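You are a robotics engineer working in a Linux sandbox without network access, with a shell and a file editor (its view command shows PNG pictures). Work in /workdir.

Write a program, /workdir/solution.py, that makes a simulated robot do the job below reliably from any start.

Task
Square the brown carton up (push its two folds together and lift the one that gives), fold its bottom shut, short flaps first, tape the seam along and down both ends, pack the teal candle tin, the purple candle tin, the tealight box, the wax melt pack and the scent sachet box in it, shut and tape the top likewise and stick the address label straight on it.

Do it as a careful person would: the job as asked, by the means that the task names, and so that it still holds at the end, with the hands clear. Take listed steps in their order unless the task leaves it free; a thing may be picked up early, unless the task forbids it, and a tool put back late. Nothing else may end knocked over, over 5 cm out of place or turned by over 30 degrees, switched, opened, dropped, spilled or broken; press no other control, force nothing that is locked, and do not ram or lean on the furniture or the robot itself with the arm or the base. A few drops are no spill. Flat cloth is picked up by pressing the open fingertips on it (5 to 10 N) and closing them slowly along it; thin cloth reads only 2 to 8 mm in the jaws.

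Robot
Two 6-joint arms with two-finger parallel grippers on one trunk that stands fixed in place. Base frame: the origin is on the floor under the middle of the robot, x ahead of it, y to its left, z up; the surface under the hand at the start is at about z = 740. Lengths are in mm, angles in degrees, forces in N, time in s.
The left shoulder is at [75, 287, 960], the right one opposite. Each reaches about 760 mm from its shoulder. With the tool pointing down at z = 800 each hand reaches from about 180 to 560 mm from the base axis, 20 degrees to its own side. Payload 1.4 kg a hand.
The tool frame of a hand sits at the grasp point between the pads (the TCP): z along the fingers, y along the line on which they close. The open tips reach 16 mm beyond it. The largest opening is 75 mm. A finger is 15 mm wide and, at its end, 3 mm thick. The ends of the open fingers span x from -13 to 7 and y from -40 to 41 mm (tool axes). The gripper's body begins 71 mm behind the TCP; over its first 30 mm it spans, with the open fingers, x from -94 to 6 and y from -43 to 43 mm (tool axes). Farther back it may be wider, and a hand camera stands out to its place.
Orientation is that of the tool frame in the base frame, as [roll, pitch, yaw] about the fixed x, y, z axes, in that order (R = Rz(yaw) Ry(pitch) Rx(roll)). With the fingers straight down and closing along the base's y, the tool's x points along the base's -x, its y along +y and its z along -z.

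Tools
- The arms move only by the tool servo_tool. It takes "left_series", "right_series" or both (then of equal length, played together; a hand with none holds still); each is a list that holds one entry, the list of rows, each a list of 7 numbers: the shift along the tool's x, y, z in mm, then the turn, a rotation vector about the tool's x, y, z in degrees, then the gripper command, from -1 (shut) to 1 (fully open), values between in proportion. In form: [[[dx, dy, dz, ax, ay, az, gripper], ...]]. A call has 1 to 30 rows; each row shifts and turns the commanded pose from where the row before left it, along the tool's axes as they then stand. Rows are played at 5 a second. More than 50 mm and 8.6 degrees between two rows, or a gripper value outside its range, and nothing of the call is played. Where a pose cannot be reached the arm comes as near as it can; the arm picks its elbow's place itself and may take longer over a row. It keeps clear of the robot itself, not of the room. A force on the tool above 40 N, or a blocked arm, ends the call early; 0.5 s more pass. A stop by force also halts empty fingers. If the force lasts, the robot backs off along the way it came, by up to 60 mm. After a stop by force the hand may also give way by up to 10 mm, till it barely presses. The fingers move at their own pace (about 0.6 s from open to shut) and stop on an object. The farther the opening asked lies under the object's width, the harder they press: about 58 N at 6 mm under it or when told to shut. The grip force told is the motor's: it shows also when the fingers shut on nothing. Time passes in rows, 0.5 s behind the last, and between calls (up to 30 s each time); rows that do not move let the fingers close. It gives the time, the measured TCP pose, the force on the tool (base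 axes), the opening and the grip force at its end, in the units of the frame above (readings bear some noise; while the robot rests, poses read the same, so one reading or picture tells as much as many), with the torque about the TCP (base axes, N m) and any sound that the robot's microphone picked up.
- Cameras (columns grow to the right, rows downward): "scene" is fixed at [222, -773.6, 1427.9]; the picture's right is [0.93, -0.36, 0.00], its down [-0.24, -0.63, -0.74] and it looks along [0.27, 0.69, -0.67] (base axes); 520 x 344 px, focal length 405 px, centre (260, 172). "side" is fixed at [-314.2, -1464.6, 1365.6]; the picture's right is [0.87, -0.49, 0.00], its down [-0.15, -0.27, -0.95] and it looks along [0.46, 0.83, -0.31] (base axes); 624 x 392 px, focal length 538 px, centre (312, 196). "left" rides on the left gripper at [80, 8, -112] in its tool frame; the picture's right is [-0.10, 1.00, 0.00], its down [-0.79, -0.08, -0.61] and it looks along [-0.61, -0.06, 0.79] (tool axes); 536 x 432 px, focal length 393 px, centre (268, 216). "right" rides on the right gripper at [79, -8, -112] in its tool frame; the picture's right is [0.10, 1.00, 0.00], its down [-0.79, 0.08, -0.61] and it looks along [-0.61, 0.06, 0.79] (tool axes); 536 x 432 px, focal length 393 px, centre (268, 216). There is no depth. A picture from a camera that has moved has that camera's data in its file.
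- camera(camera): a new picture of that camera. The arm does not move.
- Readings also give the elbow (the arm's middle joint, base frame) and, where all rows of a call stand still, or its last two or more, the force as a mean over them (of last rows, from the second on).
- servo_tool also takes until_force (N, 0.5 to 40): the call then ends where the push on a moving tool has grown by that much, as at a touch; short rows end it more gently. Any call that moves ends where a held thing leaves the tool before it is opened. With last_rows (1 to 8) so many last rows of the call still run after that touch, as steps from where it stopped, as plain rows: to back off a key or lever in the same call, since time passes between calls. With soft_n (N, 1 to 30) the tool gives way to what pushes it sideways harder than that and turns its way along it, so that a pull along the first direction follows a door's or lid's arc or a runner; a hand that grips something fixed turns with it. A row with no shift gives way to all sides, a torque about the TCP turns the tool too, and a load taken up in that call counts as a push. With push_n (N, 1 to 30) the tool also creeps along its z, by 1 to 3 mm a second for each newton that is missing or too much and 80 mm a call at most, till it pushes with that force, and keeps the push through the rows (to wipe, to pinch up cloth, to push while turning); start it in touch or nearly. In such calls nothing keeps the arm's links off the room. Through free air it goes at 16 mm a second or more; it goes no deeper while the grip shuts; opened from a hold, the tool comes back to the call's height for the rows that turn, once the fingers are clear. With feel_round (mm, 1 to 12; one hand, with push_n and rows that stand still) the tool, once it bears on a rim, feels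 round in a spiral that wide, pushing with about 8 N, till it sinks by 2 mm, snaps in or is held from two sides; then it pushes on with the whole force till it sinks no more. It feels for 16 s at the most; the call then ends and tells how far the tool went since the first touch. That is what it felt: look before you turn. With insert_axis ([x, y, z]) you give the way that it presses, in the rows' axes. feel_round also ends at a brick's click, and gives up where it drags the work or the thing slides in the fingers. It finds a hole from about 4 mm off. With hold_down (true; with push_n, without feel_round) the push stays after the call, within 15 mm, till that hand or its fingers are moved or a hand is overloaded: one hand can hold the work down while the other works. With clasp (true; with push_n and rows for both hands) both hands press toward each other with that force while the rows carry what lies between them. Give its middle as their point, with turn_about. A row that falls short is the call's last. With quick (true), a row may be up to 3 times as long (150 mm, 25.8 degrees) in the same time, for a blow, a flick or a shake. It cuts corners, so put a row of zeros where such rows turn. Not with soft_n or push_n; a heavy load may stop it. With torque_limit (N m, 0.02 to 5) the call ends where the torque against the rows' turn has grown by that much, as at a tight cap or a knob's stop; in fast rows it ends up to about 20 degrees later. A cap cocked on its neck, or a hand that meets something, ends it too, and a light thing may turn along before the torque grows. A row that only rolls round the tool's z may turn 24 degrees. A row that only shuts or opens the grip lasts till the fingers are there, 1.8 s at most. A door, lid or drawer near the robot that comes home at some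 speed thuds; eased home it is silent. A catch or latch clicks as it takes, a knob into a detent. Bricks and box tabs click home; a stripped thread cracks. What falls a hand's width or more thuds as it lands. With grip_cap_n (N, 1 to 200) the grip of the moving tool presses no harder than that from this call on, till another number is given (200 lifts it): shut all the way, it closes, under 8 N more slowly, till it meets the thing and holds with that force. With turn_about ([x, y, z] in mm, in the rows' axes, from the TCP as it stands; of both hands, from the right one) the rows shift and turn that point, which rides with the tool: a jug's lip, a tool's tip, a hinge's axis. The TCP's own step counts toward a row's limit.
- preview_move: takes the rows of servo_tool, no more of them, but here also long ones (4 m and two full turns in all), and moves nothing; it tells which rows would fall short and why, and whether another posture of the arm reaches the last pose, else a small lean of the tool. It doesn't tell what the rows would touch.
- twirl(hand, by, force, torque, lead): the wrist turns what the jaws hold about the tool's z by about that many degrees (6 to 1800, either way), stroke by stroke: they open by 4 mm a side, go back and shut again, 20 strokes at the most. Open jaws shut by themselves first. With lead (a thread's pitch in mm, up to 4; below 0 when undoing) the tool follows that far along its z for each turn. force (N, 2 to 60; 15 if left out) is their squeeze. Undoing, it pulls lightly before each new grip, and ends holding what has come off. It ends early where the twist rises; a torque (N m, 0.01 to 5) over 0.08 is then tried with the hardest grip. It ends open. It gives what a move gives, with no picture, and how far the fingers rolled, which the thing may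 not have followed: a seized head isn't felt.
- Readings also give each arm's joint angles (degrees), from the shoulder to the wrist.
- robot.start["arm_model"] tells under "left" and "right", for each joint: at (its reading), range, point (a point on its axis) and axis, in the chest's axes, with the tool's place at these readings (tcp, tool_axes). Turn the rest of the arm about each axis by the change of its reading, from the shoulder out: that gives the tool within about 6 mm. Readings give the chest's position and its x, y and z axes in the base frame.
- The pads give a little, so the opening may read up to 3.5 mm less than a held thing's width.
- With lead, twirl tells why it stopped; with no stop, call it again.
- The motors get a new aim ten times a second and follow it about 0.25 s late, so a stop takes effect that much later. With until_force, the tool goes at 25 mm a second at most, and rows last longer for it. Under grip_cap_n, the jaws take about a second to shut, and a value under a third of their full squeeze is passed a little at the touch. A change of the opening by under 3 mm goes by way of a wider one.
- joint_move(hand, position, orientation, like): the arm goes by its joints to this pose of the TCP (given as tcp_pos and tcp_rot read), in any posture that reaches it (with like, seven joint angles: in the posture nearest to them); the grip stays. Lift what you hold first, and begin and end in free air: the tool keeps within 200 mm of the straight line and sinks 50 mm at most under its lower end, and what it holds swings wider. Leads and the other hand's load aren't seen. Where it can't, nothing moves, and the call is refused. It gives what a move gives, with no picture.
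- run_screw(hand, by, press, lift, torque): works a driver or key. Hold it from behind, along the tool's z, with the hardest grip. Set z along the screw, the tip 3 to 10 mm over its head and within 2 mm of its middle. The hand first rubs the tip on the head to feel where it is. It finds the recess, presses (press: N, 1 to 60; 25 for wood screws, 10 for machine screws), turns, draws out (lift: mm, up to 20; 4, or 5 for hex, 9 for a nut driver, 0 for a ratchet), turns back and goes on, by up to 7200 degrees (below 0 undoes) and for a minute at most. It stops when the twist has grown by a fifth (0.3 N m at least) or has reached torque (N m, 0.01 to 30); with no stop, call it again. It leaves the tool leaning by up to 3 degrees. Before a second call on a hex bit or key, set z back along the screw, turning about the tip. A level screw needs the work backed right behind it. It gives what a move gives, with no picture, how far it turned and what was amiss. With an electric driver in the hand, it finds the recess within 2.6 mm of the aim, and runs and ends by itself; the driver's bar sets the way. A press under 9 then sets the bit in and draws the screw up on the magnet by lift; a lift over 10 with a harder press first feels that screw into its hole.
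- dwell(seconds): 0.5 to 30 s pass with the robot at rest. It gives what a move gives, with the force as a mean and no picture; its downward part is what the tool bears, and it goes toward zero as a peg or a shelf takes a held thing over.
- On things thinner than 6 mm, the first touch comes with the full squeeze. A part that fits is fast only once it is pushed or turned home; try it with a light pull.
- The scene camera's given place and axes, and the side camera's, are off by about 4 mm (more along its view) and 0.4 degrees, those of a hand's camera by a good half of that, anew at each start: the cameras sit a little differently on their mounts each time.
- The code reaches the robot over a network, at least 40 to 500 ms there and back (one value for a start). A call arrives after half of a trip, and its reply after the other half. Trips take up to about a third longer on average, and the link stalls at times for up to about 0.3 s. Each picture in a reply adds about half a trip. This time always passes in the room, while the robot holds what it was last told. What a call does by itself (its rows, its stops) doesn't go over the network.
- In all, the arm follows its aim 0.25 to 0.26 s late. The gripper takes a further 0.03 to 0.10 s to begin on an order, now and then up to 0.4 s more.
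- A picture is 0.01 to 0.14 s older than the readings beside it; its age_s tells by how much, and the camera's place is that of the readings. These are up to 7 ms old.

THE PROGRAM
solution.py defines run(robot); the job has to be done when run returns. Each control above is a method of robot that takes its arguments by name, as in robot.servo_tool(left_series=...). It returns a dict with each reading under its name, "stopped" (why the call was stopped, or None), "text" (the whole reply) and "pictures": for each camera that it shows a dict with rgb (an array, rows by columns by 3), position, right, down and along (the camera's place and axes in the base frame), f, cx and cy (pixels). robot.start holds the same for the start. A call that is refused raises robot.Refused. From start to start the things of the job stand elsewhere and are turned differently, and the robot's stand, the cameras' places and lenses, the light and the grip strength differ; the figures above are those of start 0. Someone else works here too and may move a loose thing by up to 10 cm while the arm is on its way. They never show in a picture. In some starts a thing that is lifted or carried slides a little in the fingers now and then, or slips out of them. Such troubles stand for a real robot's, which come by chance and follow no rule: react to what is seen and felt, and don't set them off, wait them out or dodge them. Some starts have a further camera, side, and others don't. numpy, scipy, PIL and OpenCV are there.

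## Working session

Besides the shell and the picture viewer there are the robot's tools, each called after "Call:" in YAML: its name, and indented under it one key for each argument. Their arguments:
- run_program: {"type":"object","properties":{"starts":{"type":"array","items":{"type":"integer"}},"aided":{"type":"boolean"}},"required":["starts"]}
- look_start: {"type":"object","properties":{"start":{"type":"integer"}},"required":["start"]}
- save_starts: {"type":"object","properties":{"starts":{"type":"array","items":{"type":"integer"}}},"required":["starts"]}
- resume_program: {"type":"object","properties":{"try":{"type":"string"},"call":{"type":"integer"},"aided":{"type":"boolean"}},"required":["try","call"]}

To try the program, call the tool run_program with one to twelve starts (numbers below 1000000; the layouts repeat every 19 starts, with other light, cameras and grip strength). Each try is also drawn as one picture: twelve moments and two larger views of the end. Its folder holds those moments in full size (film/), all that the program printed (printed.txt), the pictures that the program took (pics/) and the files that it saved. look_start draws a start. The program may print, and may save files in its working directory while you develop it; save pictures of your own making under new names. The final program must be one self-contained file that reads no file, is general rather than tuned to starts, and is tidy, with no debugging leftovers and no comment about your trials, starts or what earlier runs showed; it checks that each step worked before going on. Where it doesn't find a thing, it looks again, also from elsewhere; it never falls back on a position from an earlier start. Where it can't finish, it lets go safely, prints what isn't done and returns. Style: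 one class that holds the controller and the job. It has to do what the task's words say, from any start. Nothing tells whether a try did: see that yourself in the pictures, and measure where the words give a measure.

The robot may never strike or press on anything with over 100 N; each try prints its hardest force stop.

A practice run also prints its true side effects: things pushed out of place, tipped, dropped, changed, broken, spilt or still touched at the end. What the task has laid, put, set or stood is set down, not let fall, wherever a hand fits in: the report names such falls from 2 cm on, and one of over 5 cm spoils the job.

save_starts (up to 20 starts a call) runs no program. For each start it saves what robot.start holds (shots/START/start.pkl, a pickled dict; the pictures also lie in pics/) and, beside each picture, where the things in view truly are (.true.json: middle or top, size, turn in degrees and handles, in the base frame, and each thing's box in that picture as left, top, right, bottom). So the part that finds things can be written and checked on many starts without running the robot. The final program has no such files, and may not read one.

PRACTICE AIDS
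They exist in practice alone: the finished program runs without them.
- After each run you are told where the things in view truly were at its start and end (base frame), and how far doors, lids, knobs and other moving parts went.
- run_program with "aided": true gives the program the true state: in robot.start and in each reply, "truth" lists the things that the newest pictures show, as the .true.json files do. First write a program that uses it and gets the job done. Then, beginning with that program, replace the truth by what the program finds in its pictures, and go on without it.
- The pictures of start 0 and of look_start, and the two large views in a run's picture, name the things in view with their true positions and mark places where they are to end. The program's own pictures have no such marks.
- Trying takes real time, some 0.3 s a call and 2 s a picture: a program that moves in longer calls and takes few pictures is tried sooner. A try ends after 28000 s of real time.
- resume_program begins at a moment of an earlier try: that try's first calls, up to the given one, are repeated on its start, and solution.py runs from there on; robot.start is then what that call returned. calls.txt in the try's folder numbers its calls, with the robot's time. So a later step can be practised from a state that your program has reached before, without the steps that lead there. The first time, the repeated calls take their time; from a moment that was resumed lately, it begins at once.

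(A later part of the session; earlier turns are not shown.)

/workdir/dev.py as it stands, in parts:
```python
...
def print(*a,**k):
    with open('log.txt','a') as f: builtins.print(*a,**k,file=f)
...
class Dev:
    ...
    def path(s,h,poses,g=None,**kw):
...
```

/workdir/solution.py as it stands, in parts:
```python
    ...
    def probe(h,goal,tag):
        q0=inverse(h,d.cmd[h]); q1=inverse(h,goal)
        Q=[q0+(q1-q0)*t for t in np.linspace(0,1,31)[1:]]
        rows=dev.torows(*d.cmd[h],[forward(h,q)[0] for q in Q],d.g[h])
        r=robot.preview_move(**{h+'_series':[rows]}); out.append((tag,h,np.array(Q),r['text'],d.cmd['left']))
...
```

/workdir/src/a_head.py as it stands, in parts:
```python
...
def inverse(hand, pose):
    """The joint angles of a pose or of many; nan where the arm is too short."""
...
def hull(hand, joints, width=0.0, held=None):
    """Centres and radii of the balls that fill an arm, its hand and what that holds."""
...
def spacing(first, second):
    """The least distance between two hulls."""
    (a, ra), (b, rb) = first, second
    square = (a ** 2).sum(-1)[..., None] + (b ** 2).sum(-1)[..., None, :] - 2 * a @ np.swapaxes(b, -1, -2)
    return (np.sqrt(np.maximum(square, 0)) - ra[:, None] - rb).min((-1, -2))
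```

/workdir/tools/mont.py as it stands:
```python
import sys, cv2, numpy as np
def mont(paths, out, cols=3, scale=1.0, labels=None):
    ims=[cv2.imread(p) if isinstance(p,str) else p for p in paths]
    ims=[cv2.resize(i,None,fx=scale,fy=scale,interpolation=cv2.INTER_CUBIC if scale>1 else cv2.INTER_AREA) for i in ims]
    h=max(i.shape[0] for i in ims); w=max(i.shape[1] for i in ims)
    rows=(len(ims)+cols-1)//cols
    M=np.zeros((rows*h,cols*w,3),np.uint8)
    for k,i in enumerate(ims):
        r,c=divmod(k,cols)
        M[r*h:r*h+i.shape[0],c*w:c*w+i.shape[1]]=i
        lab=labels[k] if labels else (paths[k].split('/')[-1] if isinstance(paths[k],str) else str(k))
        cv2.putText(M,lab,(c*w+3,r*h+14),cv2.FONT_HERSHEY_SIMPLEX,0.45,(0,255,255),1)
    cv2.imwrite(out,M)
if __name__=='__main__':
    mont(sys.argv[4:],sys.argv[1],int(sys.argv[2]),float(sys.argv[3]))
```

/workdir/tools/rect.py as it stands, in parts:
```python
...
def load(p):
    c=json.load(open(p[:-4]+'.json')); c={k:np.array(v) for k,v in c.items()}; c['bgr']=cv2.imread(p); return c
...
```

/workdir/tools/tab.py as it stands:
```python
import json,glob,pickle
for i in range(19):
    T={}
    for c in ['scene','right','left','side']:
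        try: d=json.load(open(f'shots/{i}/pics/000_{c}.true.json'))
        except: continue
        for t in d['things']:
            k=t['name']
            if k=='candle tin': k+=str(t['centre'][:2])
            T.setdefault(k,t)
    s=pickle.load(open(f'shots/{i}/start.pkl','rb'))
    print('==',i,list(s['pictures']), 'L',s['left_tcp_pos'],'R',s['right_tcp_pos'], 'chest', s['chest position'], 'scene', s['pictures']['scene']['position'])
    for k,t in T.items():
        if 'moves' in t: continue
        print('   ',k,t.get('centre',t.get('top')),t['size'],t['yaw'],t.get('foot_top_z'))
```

View /workdir/start0/pics/000_scene.png

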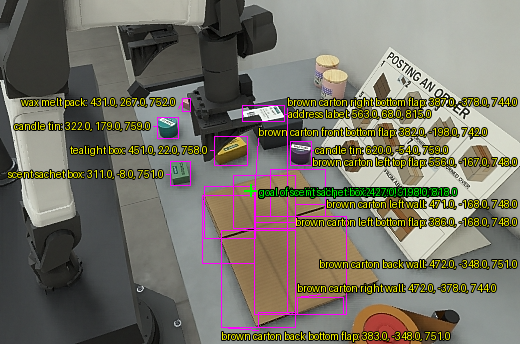

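```bash
cd /workdir; cat tools/pics.py tools/crop.py tools/last.sh tools/rect.py; python tools/tab.py; ls runs/020_start9 runs/020_start9/pics runs/020_start9/film | head -80; tail -5 runs/020_start9/calls.txt
```

```text
import sys,glob,cv2,os; sys.path.insert(0,'/workdir/tools')
from mont import mont
# usage: pics.py [run] cols scale patterns...
a=sys.argv[1:]
run=a.pop(0) if a[0].startswith('runs') else sorted(glob.glob('/workdir/runs/*'))[-1]
cols=int(a[0]); sc=float(a[1]); P=[]
for pat in a[2:] or ['']:
    P+=[p for p in sorted(glob.glob(f'{run}/pics/*{pat}*.png')) if not os.path.basename(p).startswith('000')]
ims=[cv2.imread(p) for p in P]
ims=[i[::-1,::-1].copy() if ('left' in p or 'right' in p) else i for i,p in zip(ims,P)]
mont(ims,'/workdir/view/a.png',cols,sc,[os.path.basename(p)[:-4] for p in P])
import sys,glob,cv2,os; sys.path.insert(0,'/workdir/tools')
from mont import mont
# usage: crop.py [run] cols scale x0 y0 x1 y1 patterns...
a=sys.argv[1:]
run=a.pop(0) if a[0].startswith('runs') else sorted(glob.glob('/workdir/runs/*'))[-1]
cols=int(a[0]); sc=float(a[1]); x0,y0,x1,y1=map(int,a[2:6]); P=[]
for pat in a[6:] or ['']:
    P+=[p for p in sorted(glob.glob(f'{run}/pics/*{pat}*.png')) if not os.path.basename(p).startswith('000')]
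ims=[cv2.imread(p) for p in P]
ims=[(i[::-1,::-1] if ('left' in p or 'right' in p) else i)[y0:y1,x0:x1].copy() for i,p in zip(ims,P)]
mont(ims,'/workdir/view/a.png',cols,sc,[os.path.basename(p)[:-4] for p in P])
#!/bin/bash
ls -d /workdir/runs/* | sort | tail -${1:-1}
import json,cv2,numpy as np
def load(p):
    c=json.load(open(p[:-4]+'.json')); c={k:np.array(v) for k,v in c.items()}; c['bgr']=cv2.imread(p); return c
def proj(c,P):
    d=np.asarray(P,float)-c['position']; z=d@c['along']
    return np.stack([c['cx']+c['f']*(d@c['right'])/z,c['cy']+c['f']*(d@c['down'])/z],-1)
def back(c,u,v,z):
    d=c['along']+c['right']*(u-c['cx'])/c['f']+c['down']*(v-c['cy'])/c['f']
    return c['position']+d*(z-c['position'][2])/d[2]
def rect(c,o,yaw,z,xr,yr,s=3,grid=20):
    ex=np.array([np.cos(np.radians(yaw)),np.sin(np.radians(yaw)),0]); ey=np.array([-ex[1],ex[0],0])
    X,Y=np.meshgrid(np.arange(xr[0],xr[1],1/s),np.arange(yr[1],yr[0],-1/s))
    P=np.array([o[0],o[1],z])+X[...,None]*ex+Y[...,None]*ey
    uv=(proj(c,P)-0.5).astype(np.float32)
    im=cv2.remap(c['bgr'],uv[...,0],uv[...,1],cv2.INTER_CUBIC)
    if grid:
        for x in range(int(np.ceil(xr[0]/grid))*grid,xr[1],grid):
            for y in range(int(np.ceil(yr[0]/grid))*grid,yr[1],grid):
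                cv2.circle(im,(int((x-xr[0])*s),int((yr[1]-y)*s)),1 if x and y else 2,(255,255,0),-1)
            if x%(2*grid)==0: cv2.putText(im,str(x),(int((x-xr[0])*s)-10,im.shape[0]-5),0,0.4,(255,255,0),1)
        for y in range(int(np.ceil(yr[0]/grid))*grid,yr[1],grid): cv2.putText(im,str(y),(2,int((yr[1]-y)*s)+4),0,0.4,(255,255,0),1)
    return im
== 0 ['scene', 'right', 'left', 'side'] L [259.3, 85.2, 1013.9] R [336.6, -206.0, 987.2] chest [-0.1, -0.0, 959.8] scene [ 222.  -773.6 1427.9]
    brown carton [471.0, -198.0, 742.0] [210.0, 101.0, 4.0] -90.0 [740.0, 743.0]
    candle tin[322.0, 179.0] [322.0, 179.0, 759.0] [54.0, 54.0, 38.0] 124.0 [740.0, 778.0]
    brown carton inside [427.0, -198.0, 818.0] [198.0, 138.0] -90.0 None
    candle tin[620.0, -54.0] [620.0, -54.0, 759.0] [54.0, 54.0, 38.0] -35.0 [740.0, 778.0]
    tealight box [451.0, 22.0, 758.0] [82.0, 42.0, 36.0] 11.0 [740.0, 776.0]
    wax melt pack [431.0, 267.0, 752.0] [90.0, 46.0, 24.0] -58.0 [740.0, 764.0]
    scent sachet box [311.0, -8.0, 751.0] [60.0, 40.0, 22.0] -95.0 [740.0, 762.0]
    address label [563.0, 68.0, 815.0] [60.0, 100.0, 0.0] -92.0 [814.0, 816.0]
== 1 ['scene', 'right', 'left', 'side'] L [269.9, 452.4, 981.2] R [299.9, -144.7, 982.6] chest [-0.0, 0.2, 960.1] scene [   4.8 -747.1 1588.6]
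    brown carton [377.0, -168.0, 742.0] [210.0, 101.0, 4.0] -69.0 [740.0, 743.0]
    candle tin[433.0, 64.0] [433.0, 64.0, 759.0] [54.0, 54.0, 38.0] -116.0 [740.0, 778.0]
    brown carton inside [336.0, -184.0, 818.0] [198.0, 138.0] -69.0 None
    candle tin[584.0, 137.0] [584.0, 137.0, 759.0] [54.0, 54.0, 38.0] -112.0 [740.0, 778.0]
    tealight box [344.0, 69.0, 758.0] [82.0, 42.0, 36.0] -67.0 [740.0, 776.0]
    wax melt pack [256.0, 222.0, 752.0] [90.0, 46.0, 24.0] -105.0 [740.0, 764.0]
    scent sachet box [466.0, 188.0, 751.0] [60.0, 40.0, 22.0] -145.0 [740.0, 762.0]
    address label [553.0, -14.0, 815.0] [60.0, 100.0, 0.0] -120.0 [814.0, 816.0]
== 2 ['scene', 'right', 'left', 'side'] L [294.8, 405.6, 952.8] R [341.5, -310.6, 995.4] chest [0.1, -0.1, 960.1] scene [  83.6 -830.8 1491.3]
    candle tin[361.0, 0.0] [361.0, 0.0, 759.0] [54.0, 54.0, 38.0] -98.0 [740.0, 778.0]
    brown carton inside [278.0, -225.0, 818.0] [198.0, 138.0] -90.0 None
    candle tin[392.0, 83.0] [392.0, 83.0, 759.0] [54.0, 54.0, 38.0] 67.0 [740.0, 778.0]
    tealight box [497.0, -110.0, 758.0] [82.0, 42.0, 36.0] -101.0 [740.0, 776.0]
    wax melt pack [379.0, 208.0, 752.0] [90.0, 46.0, 24.0] -154.0 [740.0, 764.0]
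    scent sachet box [230.0, 93.0, 751.0] [60.0, 40.0, 22.0] 160.0 [740.0, 762.0]
    address label [466.0, 10.0, 815.0] [60.0, 100.0, 0.0] -90.0 [814.0, 816.0]
== 3 ['scene', 'right', 'left', 'side'] L [256.6, 92.5, 1001.2] R [292.9, -160.5, 983.0] chest [0.0, -0.0, 960.1] scene [  212.6 -1146.4  1671.4]
    brown carton [335.0, -197.0, 742.0] [210.0, 101.0, 4.0] -103.0 [740.0, 743.0]
    candle tin[203.0, 81.0] [203.0, 81.0, 759.0] [54.0, 54.0, 38.0] -15.0 [740.0, 778.0]
    brown carton inside [292.0, -186.0, 818.0] [198.0, 138.0] -103.0 None
    candle tin[323.0, 153.0] [323.0, 153.0, 759.0] [54.0, 54.0, 38.0] 108.0 [740.0, 778.0]
    tealight box [321.0, 30.0, 758.0] [82.0, 42.0, 36.0] 119.0 [740.0, 776.0]
    wax melt pack [260.0, 268.0, 752.0] [90.0, 46.0, 24.0] -99.0 [740.0, 764.0]
    scent sachet box [470.0, 159.0, 751.0] [60.0, 40.0, 22.0] -96.0 [740.0, 762.0]
    address label [408.0, 43.0, 815.0] [60.0, 100.0, 0.0] -88.0 [814.0, 816.0]
    label feeder [441.0, 44.0, 777.0] [120.0, 118.0, 75.0] -88.0 [740.0, 815.0]
== 4 ['scene', 'right', 'left', 'side'] L [262.6, 462.9, 979.3] R [313.1, -119.1, 955.5] chest [0.0, -0.0, 960.1] scene [ 133.3 -751.8 1443.6]
    brown carton [402.0, -135.0, 742.0] [210.0, 101.0, 4.0] -83.0 [740.0, 743.0]
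    candle tin[600.0, 313.0] [600.0, 313.0, 759.0] [54.0, 54.0, 38.0] -75.0 [740.0, 778.0]
    brown carton inside [358.0, -140.0, 818.0] [198.0, 138.0] -83.0 None
    candle tin[682.0, -23.0] [682.0, -23.0, 759.0] [54.0, 54.0, 38.0] -91.0 [740.0, 778.0]
    tealight box [471.0, 39.0, 758.0] [82.0, 42.0, 36.0] -153.0 [740.0, 776.0]
    wax melt pack [498.0, 151.0, 752.0] [90.0, 46.0, 24.0] 86.0 [740.0, 764.0]
    scent sachet box [598.0, 215.0, 751.0] [60.0, 40.0, 22.0] 3.0 [740.0, 762.0]
    address label [616.0, 110.0, 815.0] [60.0, 100.0, 0.0] -90.0 [814.0, 816.0]
== 5 ['scene', 'right', 'left', 'side'] L [290.6, 414.6, 954.4] R [331.3, -215.4, 955.7] chest [0.0, 0.1, 960.0] scene [  79.7  447.4 1656.4]
    brown carton [457.0, -281.0, 742.0] [210.0, 101.0, 4.0] -65.0 [740.0, 743.0]
    candle tin[479.0, -50.0] [479.0, -50.0, 759.0] [54.0, 54.0, 38.0] -138.0 [740.0, 778.0]
    brown carton inside [417.0, -299.0, 818.0] [198.0, 138.0] -65.0 None
    candle tin[374.0, 222.0] [374.0, 222.0, 759.0] [54.0, 54.0, 38.0] 138.0 [740.0, 778.0]
    tealight box [380.0, -17.0, 758.0] [82.0, 42.0, 36.0] 123.0 [740.0, 776.0]
    wax melt pack [415.0, 96.0, 752.0] [90.0, 46.0, 24.0] -93.0 [740.0, 764.0]
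    scent sachet box [516.0, 105.0, 751.0] [60.0, 40.0, 22.0] 50.0 [740.0, 762.0]
    address label [603.0, 8.0, 815.0] [60.0, 100.0, 0.0] -93.0 [814.0, 816.0]
== 6 ['scene', 'right', 'left', 'side'] L [377.9, 252.3, 955.6] R [318.8, -98.5, 981.6] chest [0.1, -0.3, 959.9] scene [ 127.9 -751.7 1466.3]
    brown carton [358.0, -112.0, 742.0] [210.0, 101.0, 4.0] -81.0 [740.0, 743.0]
    candle tin[275.0, 85.0] [275.0, 85.0, 759.0] [54.0, 54.0, 38.0] -64.0 [740.0, 778.0]
    brown carton inside [314.0, -119.0, 818.0] [198.0, 138.0] -81.0 None
    candle tin[393.0, 316.0] [393.0, 316.0, 759.0] [54.0, 54.0, 38.0] 105.0 [740.0, 778.0]
    tealight box [418.0, 120.0, 758.0] [82.0, 42.0, 36.0] -86.0 [740.0, 776.0]
    wax melt pack [321.0, 178.0, 752.0] [90.0, 46.0, 24.0] 166.0 [740.0, 764.0]
    scent sachet box [493.0, 245.0, 751.0] [60.0, 40.0, 22.0] 130.0 [740.0, 762.0]
    address label [575.0, 28.0, 815.0] [60.0, 100.0, 0.0] -72.0 [814.0, 816.0]
== 7 ['scene', 'right', 'left', 'side'] L [285.6, 420.6, 980.5] R [338.8, -253.7, 955.6] chest [-0.1, 0.1, 960.1] scene [  50.3  341.4 1715.4]
    brown carton [504.0, -257.0, 742.0] [210.0, 101.0, 4.0] -72.0 [740.0, 743.0]
    candle tin[579.0, 43.0] [579.0, 43.0, 759.0] [54.0, 54.0, 38.0] 100.0 [740.0, 778.0]
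    brown carton inside [461.0, -271.0, 818.0] [198.0, 138.0] -72.0 None
    candle tin[469.0, 71.0] [469.0, 71.0, 759.0] [54.0, 54.0, 38.0] -118.0 [740.0, 778.0]
    tealight box [492.0, -45.0, 758.0] [82.0, 42.0, 36.0] -58.0 [740.0, 776.0]
    wax melt pack [751.0, 139.0, 752.0] [90.0, 46.0, 24.0] -56.0 [740.0, 764.0]
    scent sachet box [617.0, 195.0, 751.0] [60.0, 40.0, 22.0] -44.0 [740.0, 762.0]
    address label [691.0, -37.0, 815.0] [60.0, 100.0, 0.0] -66.0 [814.0, 816.0]
== 8 ['scene', 'right', 'left', 'side'] L [316.4, 536.2, 955.7] R [314.3, -113.2, 956.0] chest [-0.1, 0.0, 959.9] scene [ 281.  -817.6 1462.9]
    brown carton [474.0, -159.0, 742.0] [210.0, 101.0, 4.0] -96.0 [740.0, 743.0]
    candle tin[335.0, 19.0] [335.0, 19.0, 759.0] [54.0, 54.0, 38.0] 11.0 [740.0, 778.0]
    brown carton inside [429.0, -154.0, 818.0] [198.0, 138.0] -96.0 None
    candle tin[444.0, 324.0] [444.0, 324.0, 759.0] [54.0, 54.0, 38.0] 39.0 [740.0, 778.0]
    tealight box [452.0, 130.0, 758.0] [82.0, 42.0, 36.0] -43.0 [740.0, 776.0]
    wax melt pack [630.0, 242.0, 752.0] [90.0, 46.0, 24.0] -130.0 [740.0, 764.0]
    scent sachet box [510.0, 219.0, 751.0] [60.0, 40.0, 22.0] -8.0 [740.0, 762.0]
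    address label [600.0, 90.0, 815.0] [60.0, 100.0, 0.0] -116.0 [814.0, 816.0]
== 9 ['scene', 'right', 'left', 'side'] L [357.2, 168.1, 956.0] R [255.3, -95.7, 1013.4] chest [-0.1, 0.0, 960.0] scene [  32.  -676.5 1960.1]
    brown carton [330.0, -148.0, 742.0] [210.0, 101.0, 4.0] -85.0 [740.0, 743.0]
    candle tin[482.0, 55.0] [482.0, 55.0, 759.0] [54.0, 54.0, 38.0] 5.0 [740.0, 778.0]
    brown carton inside [286.0, -152.0, 818.0] [198.0, 138.0] -85.0 None
    candle tin[619.0, -39.0] [619.0, -39.0, 759.0] [54.0, 54.0, 38.0] 9.0 [740.0, 778.0]
    tealight box [387.0, 107.0, 758.0] [82.0, 42.0, 36.0] 85.0 [740.0, 776.0]
    wax melt pack [412.0, 224.0, 752.0] [90.0, 46.0, 24.0] 83.0 [740.0, 764.0]
    scent sachet box [397.0, 337.0, 751.0] [60.0, 40.0, 22.0] -169.0 [740.0, 762.0]
    address label [586.0, 162.0, 815.0] [60.0, 100.0, 0.0] -98.0 [814.0, 816.0]
    label feeder [619.0, 157.0, 777.0] [120.0, 118.0, 75.0] -98.0 [740.0, 815.0]
== 10 ['scene', 'right', 'left', 'side'] L [323.2, 223.7, 956.0] R [267.8, -52.7, 955.9] chest [0.1, -0.0, 959.9] scene [  -47.1 -1194.6  1926.1]
    brown carton [483.0, -95.0, 742.0] [210.0, 101.0, 4.0] -92.0 [740.0, 743.0]
    candle tin[380.0, 279.0] [380.0, 279.0, 759.0] [54.0, 54.0, 38.0] 80.0 [740.0, 778.0]
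    brown carton inside [439.0, -93.0, 818.0] [198.0, 138.0] -92.0 None
    candle tin[554.0, 394.0] [554.0, 394.0, 759.0] [54.0, 54.0, 38.0] 2.0 [740.0, 778.0]
    tealight box [473.0, 101.0, 758.0] [82.0, 42.0, 36.0] 103.0 [740.0, 776.0]
    wax melt pack [558.0, 201.0, 752.0] [90.0, 46.0, 24.0] 87.0 [740.0, 764.0]
    scent sachet box [385.0, 169.0, 751.0] [60.0, 40.0, 22.0] -153.0 [740.0, 762.0]
    address label [655.0, 173.0, 815.0] [60.0, 100.0, 0.0] -121.0 [814.0, 816.0]
== 11 ['scene', 'right', 'left', 'side'] L [245.7, 478.8, 1024.3] R [318.2, -101.4, 956.2] chest [0.0, -0.0, 960.0] scene [-229.7 -644.9 1928.5]
    brown carton [469.0, -156.0, 742.0] [210.0, 101.0, 4.0] -123.0 [740.0, 743.0]
    candle tin[301.0, 254.0] [301.0, 254.0, 759.0] [54.0, 54.0, 38.0] 69.0 [740.0, 778.0]
    brown carton inside [431.0, -132.0, 818.0] [198.0, 138.0] -123.0 None
    candle tin[277.0, 49.0] [277.0, 49.0, 759.0] [54.0, 54.0, 38.0] 20.0 [740.0, 778.0]
    tealight box [432.0, 309.0, 758.0] [82.0, 42.0, 36.0] -101.0 [740.0, 776.0]
    wax melt pack [538.0, 231.0, 752.0] [90.0, 46.0, 24.0] -24.0 [740.0, 764.0]
    scent sachet box [255.0, 154.0, 751.0] [60.0, 40.0, 22.0] 80.0 [740.0, 762.0]
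    address label [516.0, 110.0, 815.0] [60.0, 100.0, 0.0] -90.0 [814.0, 816.0]
== 12 ['scene', 'right', 'left', 'side'] L [230.8, 493.1, 1009.0] R [267.0, -62.7, 991.5] chest [-0.1, -0.0, 960.1] scene [ 155.8  617.8 1673. ]
    brown carton [433.0, -73.0, 742.0] [210.0, 101.0, 4.0] -102.0 [740.0, 743.0]
    candle tin[444.0, 102.0] [444.0, 102.0, 759.0] [54.0, 54.0, 38.0] 40.0 [740.0, 778.0]
    brown carton inside [390.0, -63.0, 818.0] [198.0, 138.0] -102.0 None
    candle tin[323.0, 333.0] [323.0, 333.0, 759.0] [54.0, 54.0, 38.0] -118.0 [740.0, 778.0]
    tealight box [436.0, 209.0, 758.0] [82.0, 42.0, 36.0] 96.0 [740.0, 776.0]
    wax melt pack [335.0, 241.0, 752.0] [90.0, 46.0, 24.0] 2.0 [740.0, 764.0]
    scent sachet box [550.0, 281.0, 751.0] [60.0, 40.0, 22.0] -16.0 [740.0, 762.0]
    address label [592.0, 104.0, 815.0] [60.0, 100.0, 0.0] -90.0 [814.0, 816.0]
== 13 ['scene', 'right', 'left', 'side'] L [341.5, 506.1, 955.4] R [287.8, -169.3, 1001.0] chest [0.0, 0.0, 960.0] scene [  63.4 -820.9 1442.6]
    candle tin[467.0, 68.0] [467.0, 68.0, 759.0] [54.0, 54.0, 38.0] 179.0 [740.0, 778.0]
    brown carton inside [397.0, -170.0, 818.0] [198.0, 138.0] -108.0 None
    candle tin[310.0, 189.0] [310.0, 189.0, 759.0] [54.0, 54.0, 38.0] 133.0 [740.0, 778.0]
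    tealight box [327.0, -3.0, 758.0] [82.0, 42.0, 36.0] 46.0 [740.0, 776.0]
    wax melt pack [429.0, 202.0, 752.0] [90.0, 46.0, 24.0] -166.0 [740.0, 764.0]
    scent sachet box [589.0, 201.0, 751.0] [60.0, 40.0, 22.0] 57.0 [740.0, 762.0]
    address label [611.0, 42.0, 815.0] [60.0, 100.0, 0.0] -98.0 [814.0, 816.0]
== 14 ['scene', 'right', 'left', 'side'] L [309.5, 363.8, 952.6] R [283.6, -275.0, 999.2] chest [0.1, 0.0, 960.0] scene [ -10.9  355.3 1767.7]
    brown carton [405.0, -320.0, 742.0] [210.0, 101.0, 4.0] -59.0 [740.0, 743.0]
    candle tin[467.0, -19.0] [467.0, -19.0, 759.0] [54.0, 54.0, 38.0] 65.0 [740.0, 778.0]
    brown carton inside [367.0, -343.0, 818.0] [198.0, 138.0] -59.0 None
    candle tin[298.0, -95.0] [298.0, -95.0, 759.0] [54.0, 54.0, 38.0] 75.0 [740.0, 778.0]
    tealight box [369.0, 125.0, 758.0] [82.0, 42.0, 36.0] 148.0 [740.0, 776.0]
    wax melt pack [336.0, 30.0, 752.0] [90.0, 46.0, 24.0] 4.0 [740.0, 764.0]
    scent sachet box [562.0, -214.0, 751.0] [60.0, 40.0, 22.0] -70.0 [740.0, 762.0]
    address label [566.0, -66.0, 815.0] [60.0, 100.0, 0.0] -80.0 [814.0, 816.0]
== 15 ['scene', 'right', 'left', 'side'] L [319.2, 93.3, 955.9] R [369.0, -241.0, 955.7] chest [0.1, -0.1, 959.7] scene [-268.6  688.7 2264.8]
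    brown carton [350.0, -175.0, 742.0] [210.0, 101.0, 4.0] -61.0 [740.0, 743.0]
    candle tin[445.0, 243.0] [445.0, 243.0, 759.0] [54.0, 54.0, 38.0] 143.0 [740.0, 778.0]
    brown carton inside [311.0, -197.0, 818.0] [198.0, 138.0] -61.0 None
    candle tin[330.0, 120.0] [330.0, 120.0, 759.0] [54.0, 54.0, 38.0] 65.0 [740.0, 778.0]
    tealight box [304.0, 9.0, 758.0] [82.0, 42.0, 36.0] 46.0 [740.0, 776.0]
    wax melt pack [543.0, 140.0, 752.0] [90.0, 46.0, 24.0] 146.0 [740.0, 764.0]
    scent sachet box [240.0, 149.0, 751.0] [60.0, 40.0, 22.0] 168.0 [740.0, 762.0]
    address label [548.0, -41.0, 815.0] [60.0, 100.0, 0.0] -88.0 [814.0, 816.0]
== 16 ['scene', 'right', 'left', 'side'] L [359.4, 475.9, 953.5] R [329.9, -215.7, 955.6] chest [-0.0, -0.1, 959.9] scene [ 339.4  537.6 1726.8]
    brown carton [491.0, -235.0, 742.0] [210.0, 101.0, 4.0] -99.0 [740.0, 743.0]
    candle tin[580.0, -56.0] [580.0, -56.0, 759.0] [54.0, 54.0, 38.0] -10.0 [740.0, 778.0]
    brown carton inside [447.0, -228.0, 818.0] [198.0, 138.0] -99.0 None
    candle tin[412.0, 159.0] [412.0, 159.0, 759.0] [54.0, 54.0, 38.0] 167.0 [740.0, 778.0]
    tealight box [465.0, 17.0, 758.0] [82.0, 42.0, 36.0] -87.0 [740.0, 776.0]
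    wax melt pack [639.0, 165.0, 752.0] [90.0, 46.0, 24.0] 175.0 [740.0, 764.0]
    scent sachet box [605.0, 58.0, 751.0] [60.0, 40.0, 22.0] 131.0 [740.0, 762.0]
    address label [705.0, -1.0, 815.0] [60.0, 100.0, 0.0] -113.0 [814.0, 816.0]
== 17 ['scene', 'right', 'left', 'side'] L [290.8, 409.8, 982.7] R [360.0, -216.8, 955.7] chest [-0.1, -0.0, 960.2] scene [  243.8 -1111.   1777.6]
    brown carton [523.0, -275.0, 742.0] [210.0, 101.0, 4.0] -90.0 [740.0, 743.0]
    candle tin[574.0, -93.0] [574.0, -93.0, 759.0] [54.0, 54.0, 38.0] 18.0 [740.0, 778.0]
    brown carton inside [478.0, -275.0, 818.0] [198.0, 138.0] -90.0 None
    candle tin[519.0, 170.0] [519.0, 170.0, 759.0] [54.0, 54.0, 38.0] 50.0 [740.0, 778.0]
    tealight box [378.0, 59.0, 758.0] [82.0, 42.0, 36.0] 87.0 [740.0, 776.0]
    wax melt pack [459.0, -36.0, 752.0] [90.0, 46.0, 24.0] -107.0 [740.0, 764.0]
    scent sachet box [629.0, 112.0, 751.0] [60.0, 40.0, 22.0] 145.0 [740.0, 762.0]
    address label [666.0, -40.0, 815.0] [60.0, 100.0, 0.0] -90.0 [814.0, 816.0]
== 18 ['scene', 'right', 'left', 'side'] L [305.6, 133.5, 1007.1] R [309.5, -126.9, 956.2] chest [-0.1, -0.1, 959.9] scene [ 216.7 -728.9 1515.2]
    brown carton [392.0, -186.0, 742.0] [210.0, 101.0, 4.0] -78.0 [740.0, 743.0]
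    candle tin[363.0, 43.0] [363.0, 43.0, 759.0] [54.0, 54.0, 38.0] -120.0 [740.0, 778.0]
    brown carton inside [348.0, -195.0, 818.0] [198.0, 138.0] -78.0 None
    candle tin[592.0, -39.0] [592.0, -39.0, 759.0] [54.0, 54.0, 38.0] -5.0 [740.0, 778.0]
    tealight box [266.0, 140.0, 758.0] [82.0, 42.0, 36.0] 94.0 [740.0, 776.0]
    wax melt pack [308.0, 250.0, 752.0] [90.0, 46.0, 24.0] 126.0 [740.0, 764.0]
    scent sachet box [411.0, 284.0, 751.0] [60.0, 40.0, 22.0] 141.0 [740.0, 762.0]
    address label [475.0, 99.0, 815.0] [60.0, 100.0, 0.0] -108.0 [814.0, 816.0]
    label feeder [506.0, 89.0, 777.0] [120.0, 118.0, 75.0] -108.0 [740.0, 815.0]
runs/020_start9:
calls.txt
film
film.png
log.txt
pics
printed.txt
solution.py

runs/020_start9/film:
00_66s.png
01_67s.png
02_67s.png
03_72s.png
04_77s.png
05_77s.png
06_82s.png
07_82s.png
08_87s.png
09_108s.png
10_108s.png
11_108s.png

runs/020_start9/pics:
072_scene.json
072_scene.png
080_side.json
080_side.png
085_side.json
085_side.png
090_side.json
090_side.png
094_side.json
094_side.png
095_scene.json
095_scene.png
72 85.2 s servo_tool
73 87.0 s servo_tool
74 87.1 s camera
75 87.3 s camera
76 108.0 s dwell
```

```bash
cd /workdir; cat > /tmp/pr.py <<'E'
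import sys,pickle,re; sys.path.insert(0,'src')
from a_head import *
np.set_printoptions(precision=0,suppress=True,linewidth=150)
P=pickle.load(open('runs/022_start9/probe.pkl','rb'))
for tag,h,Q,txt,L in P:
    m=re.search(r'row (\d+)',txt)
    first=int(m.group(1)) if m else None
    if tag=='arm':
        H=hull(h,Q); HL=hull('left',inverse('left',L)); s=spacing(H,HL)
        if first: print('arm', first, s[first-2:first], txt[-60:])
        else: print('arm ok', round(s.min()),end=' | ')
    else:
        c,r=hull(h,Q,75)
        if first: 
            i=first-1; k=np.argmin((c[i,:-3,0]-r[:-3])); print('base',first,k,c[i,k],r[k],Q[i],txt[-40:])
E
python /tmp/pr.py
```

```text
base 27 46 [  94. -287. 1145.] 38.0 [ 22. -11. 162.  10. 103.  -2.] 14.0, -4.0] degrees about the base axes)
base 26 46 [  15. -308. 1133.] 38.0 [ 10. -37. 163.  37. 117. -25.] posture reaches the last pose from here)
base 28 46 [ 111. -315. 1145.] 38.0 [-16.  -7. 160.   5.  89.   7.] 14.0, -3.0] degrees about the base axes)
base 28 46 [  55. -303. 1140.] 38.0 [ 34. -24. 165.   7. 106.  36.] 12.0, -5.0] degrees about the base axes)
base 26 40 [ 157. -162.  868.] 19.0 [ 42.  19. 137.   8.  69.   9.] posture reaches the last pose from here)
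base 24 40 [  93. -346.  904.] 19.0 [ -7.  -5. 157.  28.  77. -23.] posture reaches the last pose from here)
base 25 40 [ 108. -286.  910.] 19.0 [ 23.   4. 153.  26.  97.   0.] posture reaches the last pose from here)
base 30 46 [ -26. -239. 1120.] 38.0 [-35. -58. 150.  57.  94. -48.] -4.0, -4.0] degrees about the base axes)
base 25 40 [ 128. -318.  884.] 19.0 [  9.   3. 152.  28.  55. -29.] posture reaches the last pose from here)
base 30 40 [114. -89. 870.] 19.0 [ 65.  29. 120.  27. 107.  25.]  1.0, -5.0] degrees about the base axes)
base 25 46 [ 169. -239. 1127.] 38.0 [ 29.  13. 154. -22.  63.   8.] 10.0, 12.0] degrees about the base axes)
base 26 46 [ 152. -279. 1144.] 38.0 [ 13.   3. 153.  18.  58. -36.] posture reaches the last pose from here)
base 26 46 [ 184. -279. 1135.] 38.0 [ 10.  11. 149.   6.  64. -13.]  11.0, 6.0] degrees about the base axes)
arm 21 [ 6. -3.] l turned by [19.0, -15.0, 17.0] degrees about the base axes)
arm 28 [8. 8.] l turned by [-4.0, -14.0, -5.0] degrees about the base axes)
arm 21 [ -8. -12.] 0 degrees; no clear posture reaches the last pose from here)
arm 27 [-10.  -9.] ool turned by [10.0, 2.0, 11.0] degrees about the base axes)
arm 29 [-16. -16.] ool turned by [10.0, 1.0, 11.0] degrees about the base axes)
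arm ok 35 | arm ok -3 | arm 26 [-2. -3.] ol turned by [27.0, -12.0, 5.0] degrees about the base axes)
arm 24 [ 8. -2.] ool turned by [10.0, -7.0, 9.0] degrees about the base axes)
arm 27 [-12. -19.] ol turned by [23.0, 15.0, 13.0] degrees about the base axes)
arm 23 [  2. -10.] 0 degrees; no clear posture reaches the last pose from here)
arm 20 [ 3. -1.] 0 degrees; another posture of the arm reaches the last pose)
arm 23 [ 5. -6.] ol turned by [18.0, 20.0, 14.0] degrees about the base axes)
arm ok -11 | arm ok -5 | arm 23 [ 9. -2.] ol turned by [25.0, 14.0, 10.0] degrees about the base axes)
arm ok -2 | arm ok -15 | arm ok -5 | arm ok -18 | arm 24 [ 1. -9.] tool turned by [28.0, 7.0, 9.0] degrees about the base axes)
arm ok 20 | arm 28 [ 2. -4.] ol turned by [11.0, -2.0, 10.0] degrees about the base axes)
arm ok -3 | arm 22 [16.  4.] ool turned by [8.0, -6.0, 11.0] degrees about the base axes)
arm 24 [-11. -16.] ol turned by [25.0, 12.0, 12.0] degrees about the base axes)
arm 19 [14.  1.] ol turned by [17.0, -6.0, 24.0] degrees about the base axes)
arm 21 [ -2. -11.] 0 degrees; no clear posture reaches the last pose from here)
arm 23 [13.  3.] 0 degrees; no clear posture reaches the last pose from here)
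arm ok -19 | arm 25 [7. 5.] 0 degrees; another posture of the arm reaches the last pose)
arm ok 27 | arm 20 [ 9. -5.] 0 degrees; no clear posture reaches the last pose from here)
arm ok 7 | arm 21 [ -3. -13.] l turned by [23.0, -15.0, 13.0] degrees about the base axes)
arm 18 [19.  6.] ol turned by [5.0, -10.0, 10.0] degrees about the base axes)
arm 26 [-3. -4.] ool turned by [19.0, 22.0, 8.0] degrees about the base axes)
arm ok 19 | arm 25 [6. 2.] ool turned by [12.0, -8.0, 4.0] degrees about the base axes)
arm 22 [ 8. -4.] l turned by [22.0, -18.0, 10.0] degrees about the base axes)
arm 23 [10.  2.] l turned by [16.0, -13.0, 22.0] degrees about the base axes)
arm 19 [15.  4.] ool turned by [5.0, -9.0, 11.0] degrees about the base axes)
arm ok 1 | arm 20 [11. -3.] ol turned by [20.0, -9.0, 21.0] degrees about the base axes)
arm ok 46 | arm ok 16 | arm 28 [-3. -7.] ool turned by [10.0, 2.0, 11.0] degrees about the base axes)
arm 27 [ -5. -12.] ool turned by [19.0, 3.0, 23.0] degrees about the base axes)
arm 29 [ -3. -11.] ool turned by [10.0, 10.0, 6.0] degrees about the base axes)
arm 25 [20. 12.] ool turned by [10.0, 0.0, 11.0] degrees about the base axes)
```

```bash
cd /workdir; cat > /tmp/pr.py <<'E'
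import sys,pickle,re; sys.path.insert(0,'src')
from a_head import *
np.set_printoptions(precision=0,suppress=True,linewidth=150)
P=pickle.load(open('runs/022_start9/probe.pkl','rb'))
for tag,h,Q,txt,L in P:
    m=re.search(r'row (\d+)',txt)
    first=int(m.group(1)) if m else None
    if tag=='base':
        c,r=hull(h,Q,75)
        i=first-1 if first else 29
        k=np.argmin((c[i,:41,0]-r[:41]))
        if first or c[i,k,0]<140:print(first,k,c[i,k],r[k],Q[i],re.search(r'\(row \d+: ([^;]*)',txt).group(1)[:45] if first else '')
E
python /tmp/pr.py; python - <<'E'
import pickle
st=pickle.load(open('/workdir/shots/0/start.pkl','rb'))
print([k for k in st])
E
```

```text
None 40 [  74. -176.  892.] 19.0 [ 78.  -3. 144.  28. 140.  34.] 
None 40 [ 125. -349.  945.] 19.0 [-39. -35. 151.  26.  87.   0.] 
27 40 [ 111. -297.  879.] 19.0 [ 22. -11. 162.  10. 103.  -2.] the arm would meet the robot's body
None 40 [  84.   16. 1021.] 19.0 [ 66.  15.  95.  82. 112.  88.] 
26 40 [  76. -370.  955.] 19.0 [ 10. -37. 163.  37. 117. -25.] the arm would meet the robot's body
None 40 [  90. -406.  884.] 19.0 [-31.   6. 153.  26.  75. -42.] 
None 40 [ 61. -77. 907.] 19.0 [ 59. -11. 158. -12.  93.  58.] 
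None 40 [ 130. -289.  986.] 19.0 [ -2. -23. 141.  44.  66.  -2.] 
None 40 [  37.  -53. 1019.] 19.0 [ 80.  16.  97.  70. 117.  45.] 
None 40 [ 128. -111.  886.] 19.0 [ 42.  10. 146.  -9.  71.  38.] 
None 40 [  77. -227. 1058.] 19.0 [ 36. -18. 128.  77. 110.  31.] 
28 40 [ 132. -303.  869.] 19.0 [-16.  -7. 160.   5.  89.   7.] the arm would meet the robot's body
28 40 [ 101. -195.  871.] 19.0 [ 34. -24. 165.   7. 106.  36.] the arm would meet the robot's body
None 40 [ 110. -255.  900.] 19.0 [ 33. -28. 158.  26. 129.  23.] 
26 40 [ 157. -162.  868.] 19.0 [ 42.  19. 137.   8.  69.   9.] the arm would meet the robot's body
24 40 [  93. -346.  904.] 19.0 [ -7.  -5. 157.  28.  77. -23.] the arm would meet the robot's body
None 40 [  83.  -25. 1012.] 19.0 [ 56. -10. 135.  26.  89.  78.] 
None 40 [ 96. -60. 991.] 19.0 [ 57.  13. 115.  50.  89.  47.] 
None 40 [ 102. -109. 1033.] 19.0 [ 41. -37. 138.  60. 107.  87.] 
25 40 [ 108. -286.  910.] 19.0 [ 23.   4. 153.  26.  97.   0.] the arm would meet the robot's body
None 40 [  97. -260.  962.] 19.0 [ 48. -41. 148.  42. 129.  16.] 
30 40 [  19. -399. 1009.] 19.0 [-35. -58. 150.  57.  94. -48.] the arm would meet the robot's body
None 40 [  96. -344.  979.] 19.0 [-25. -24. 143.  53.  62. -22.] 
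25 40 [ 128. -318.  884.] 19.0 [  9.   3. 152.  28.  55. -29.] the arm would meet the robot's body
None 40 [ 18. -28. 965.] 19.0 [ 81.  -3. 124.  45. 123.  76.] 
30 40 [114. -89. 870.] 19.0 [ 65.  29. 120.  27. 107.  25.] the arm would meet the robot's body
None 40 [137. -12. 879.] 19.0 [ 61.  31. 103.  74. 132.  93.] 
None 40 [112.  -3. 961.] 19.0 [ 63.  18. 102.  83. 123.  98.] 
25 40 [ 170. -195.  828.] 19.0 [ 29.  13. 154. -22.  63.   8.] the arm would meet the robot's body
26 40 [ 161. -322.  858.] 19.0 [ 13.   3. 153.  18.  58. -36.] the arm would meet the robot's body
26 40 [ 171. -289.  853.] 19.0 [ 10.  11. 149.   6.  64. -13.] the arm would meet the robot's body
None 40 [ 123.  -39. 1079.] 19.0 [ 49.   8. 101.  79.  93.  67.] 
None 40 [ 30.   8. 892.] 19.0 [ 81.  31. 101.  85. 126. 108.] 
None 40 [ 110. -316.  894.] 19.0 [ 14.  -8. 159.  17. 102.  -7.] 
['stopped', 'text', 'time_s', 'left_tcp_pos', 'left_tcp_rot', 'left_wrist_force', 'left_torque', 'left_grip_width', 'left_grasp_force', 'left_joint angles', 'left_elbow', 'right_tcp_pos', 'right_tcp_rot', 'right_wrist_force', 'right_torque', 'right_grip_width', 'right_grasp_force', 'right_joint angles', 'right_elbow', 'chest position', 'chest axes', 'pictures', 'arm_model']
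```

View /workdir/runs/020_start9/pics/094_side.png

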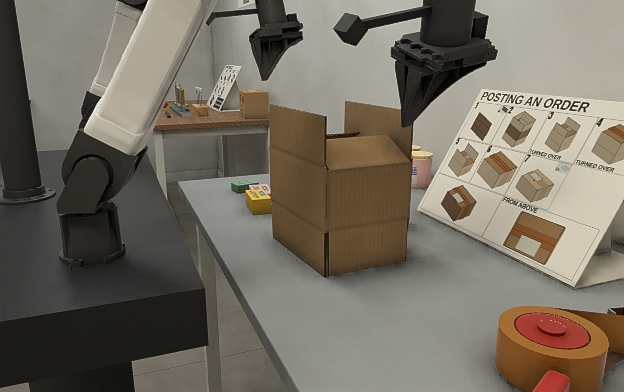

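```bash
cd /workdir; ls runs/013_start9/pics runs/014_start9/pics runs/015_start9/pics runs/016_start9/pics runs/021_start9/pics runs/00[2-7]*/pics | grep -v json | tr '\n' ' '; cat runs/016_start9/solution.py; cat runs/014_start9/solution.py
```

```text
runs/002_start0/pics: 000_left.png 000_right.png 000_scene.png 000_side.png 005_right.png 008_right.png 010_right.png 012_right.png 015_left.png 016_scene.png  runs/003_start0/pics: 000_left.png 000_right.png 000_scene.png 000_side.png 002_right.png  runs/004_start0/pics: 000_left.png 000_right.png 000_scene.png 000_side.png 002_right.png 004_right.png 007_right.png 009_right.png 013_right.png 015_right.png 019_right.png 021_right.png 022_side.png 023_scene.png  runs/005_start0/pics: 000_left.png 000_right.png 000_scene.png 000_side.png 006_scene.png 007_side.png 018_side.png 023_side.png 028_side.png 030_side.png  runs/006_start0/pics: 000_left.png 000_right.png 000_scene.png 000_side.png 012_left.png 013_right.png 017_side.png 022_side.png 027_side.png 029_side.png  runs/007_start0/pics: 000_left.png 000_right.png 000_scene.png 000_side.png 045_left.png 046_right.png 056_side.png 057_right.png  runs/013_start9/pics: 000_left.png 000_right.png 000_scene.png 000_side.png 002_right.png 005_right.png 007_right.png 008_side.png 013_side.png 014_scene.png 017_scene.png  runs/014_start9/pics: 000_left.png 000_right.png 000_scene.png 000_side.png 002_right.png 009_scene.png 014_side.png 015_left.png 019_side.png 020_left.png 023_side.png 024_left.png 026_side.png 027_left.png 030_side.png 031_left.png 033_side.png 034_left.png 037_side.png 038_left.png  runs/015_start9/pics: 019_side.png 021_side.png 024_side.png 026_side.png 028_side.png 031_side.png 033_side.png 034_scene.png  runs/016_start9/pics: 020_side.png 023_side.png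 025_side.png 030_side.png 033_side.png 035_side.png 040_side.png 043_side.png 045_side.png  runs/021_start9/pics: 000_left.png 000_right.png 000_scene.png 000_side.png 005_left.png 007_left.png 010_left.png 011_side.png 013_left.png 014_side.png import sys; sys.path.insert(0,'/workdir')
from dev import *
def run(robot):
    d=Dev(robot); d.showgun=True; d.g['right']=-1
    beta,gx=-10,-42
    T=lambda y,z,lam,F=(0,0,0):gunpose([432,y,z],-85,lam,beta,gx,F)
    d.mv('left',[300,350,950],E(0,0))
    def show(cam=True):
        if cam: d.cam('side')
        g=d.thing('gun'); R=pose(d.r,'right')[1]
        if g: print('    roller',f0(truegun(g,R@E(180,beta).T)[0]),g['tilt'],[t['name'] for t in d.r['truth'] if 'tape' in t['name'] and 'gun' not in t['name']],d.r.get('sound'))
    for lam,F in ((10,14),(45,12),(-25,12)):
        d.mv('right',*T(-340,800,lam))
        d.mv('right',*T(-340,762,lam,(0,0,-F)),step=10); d.r=robot.dwell(seconds=2); d.st('right'); show()
        d.mv('right',*T(-240,762,lam,(0,0,-F)),step=10); show()
        d.mv('right',*T(-220,810,lam),step=10); show()
    print(d.r['text'])
import sys; sys.path.insert(0,'/workdir')
from dev import *
def run(robot):
    d=Dev(robot); d.showgun=True
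    d.mv('right',[330,-560,980],E(-35,10)); d.cam('right'); g=d.thing('gun',d.c)
    G=rz(g['yaw']); P=lambda *p:np.array(g['centre'])+G@np.array(p,float)
    beta,gx=-10,-42
    R=G@E(180,beta)
    d.path('right',[(P(gx,-17,110),E(-90,0)),(P(gx,-17,80),R)],g=0.4)
    d.mv('right',P(gx,-17,0),R,step=20)
    d.mv('right',P(gx,-17,0),R,g=-1)
    d.mv('right',P(gx,-17,100),R,step=15); d.cam('scene'); print(d.thing('gun',d.c))
    T=lambda y,z,lam:guntool([540,y,z],-90,lam,beta,gx)
    p,R1=T(-350,830,30); print([margin('right',*T(y,752,l)) for y in(-350,-200) for l in (-40,0,30,60)])
    q0=ik('right',*d.cmd['right']); q1=ik('right',p,R1); print(q0,q1)
    d.path('right',[fk('right',q0+(q1-q0)*t) for t in np.linspace(0,1,12)[1:]])
    d.mv('left',*lookat('left',np.array([330,-30,930.]),[540,-280,760]))
    def show(cam=True):
        if cam: d.cam('side'); d.cam('left')
        print(d.thing('gun'),[t for t in d.r['truth'] if 'tape' in t['name'] and 'gun' not in t['name']])
    show()
    d.mv('right',*T(-350,760,30),step=15); show(0)
    d.mv('right',*T(-350,738,30),step=10); show()
    d.mv('right',*T(-300,738,30),step=10); show(0)
    d.mv('right',*T(-230,738,30),step=10); show()
    d.mv('right',*T(-200,800,30),step=10); show()
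    d.mv('right',*T(-200,850,0),step=10); show()
    d.mv('right',*T(-200,850,-25),step=10); show()
    d.mv('right',*T(-180,880,-25),step=10); show()
```

```bash
cd /workdir; python tools/pics.py runs/004_start0 3 0.9 right; cp view/a.png view/b.png; python tools/pics.py runs/014_start9 3 0.9 015_left 020_left 027_left 031_left 034_left 034_side 038_left
```

```text
(no output)
```

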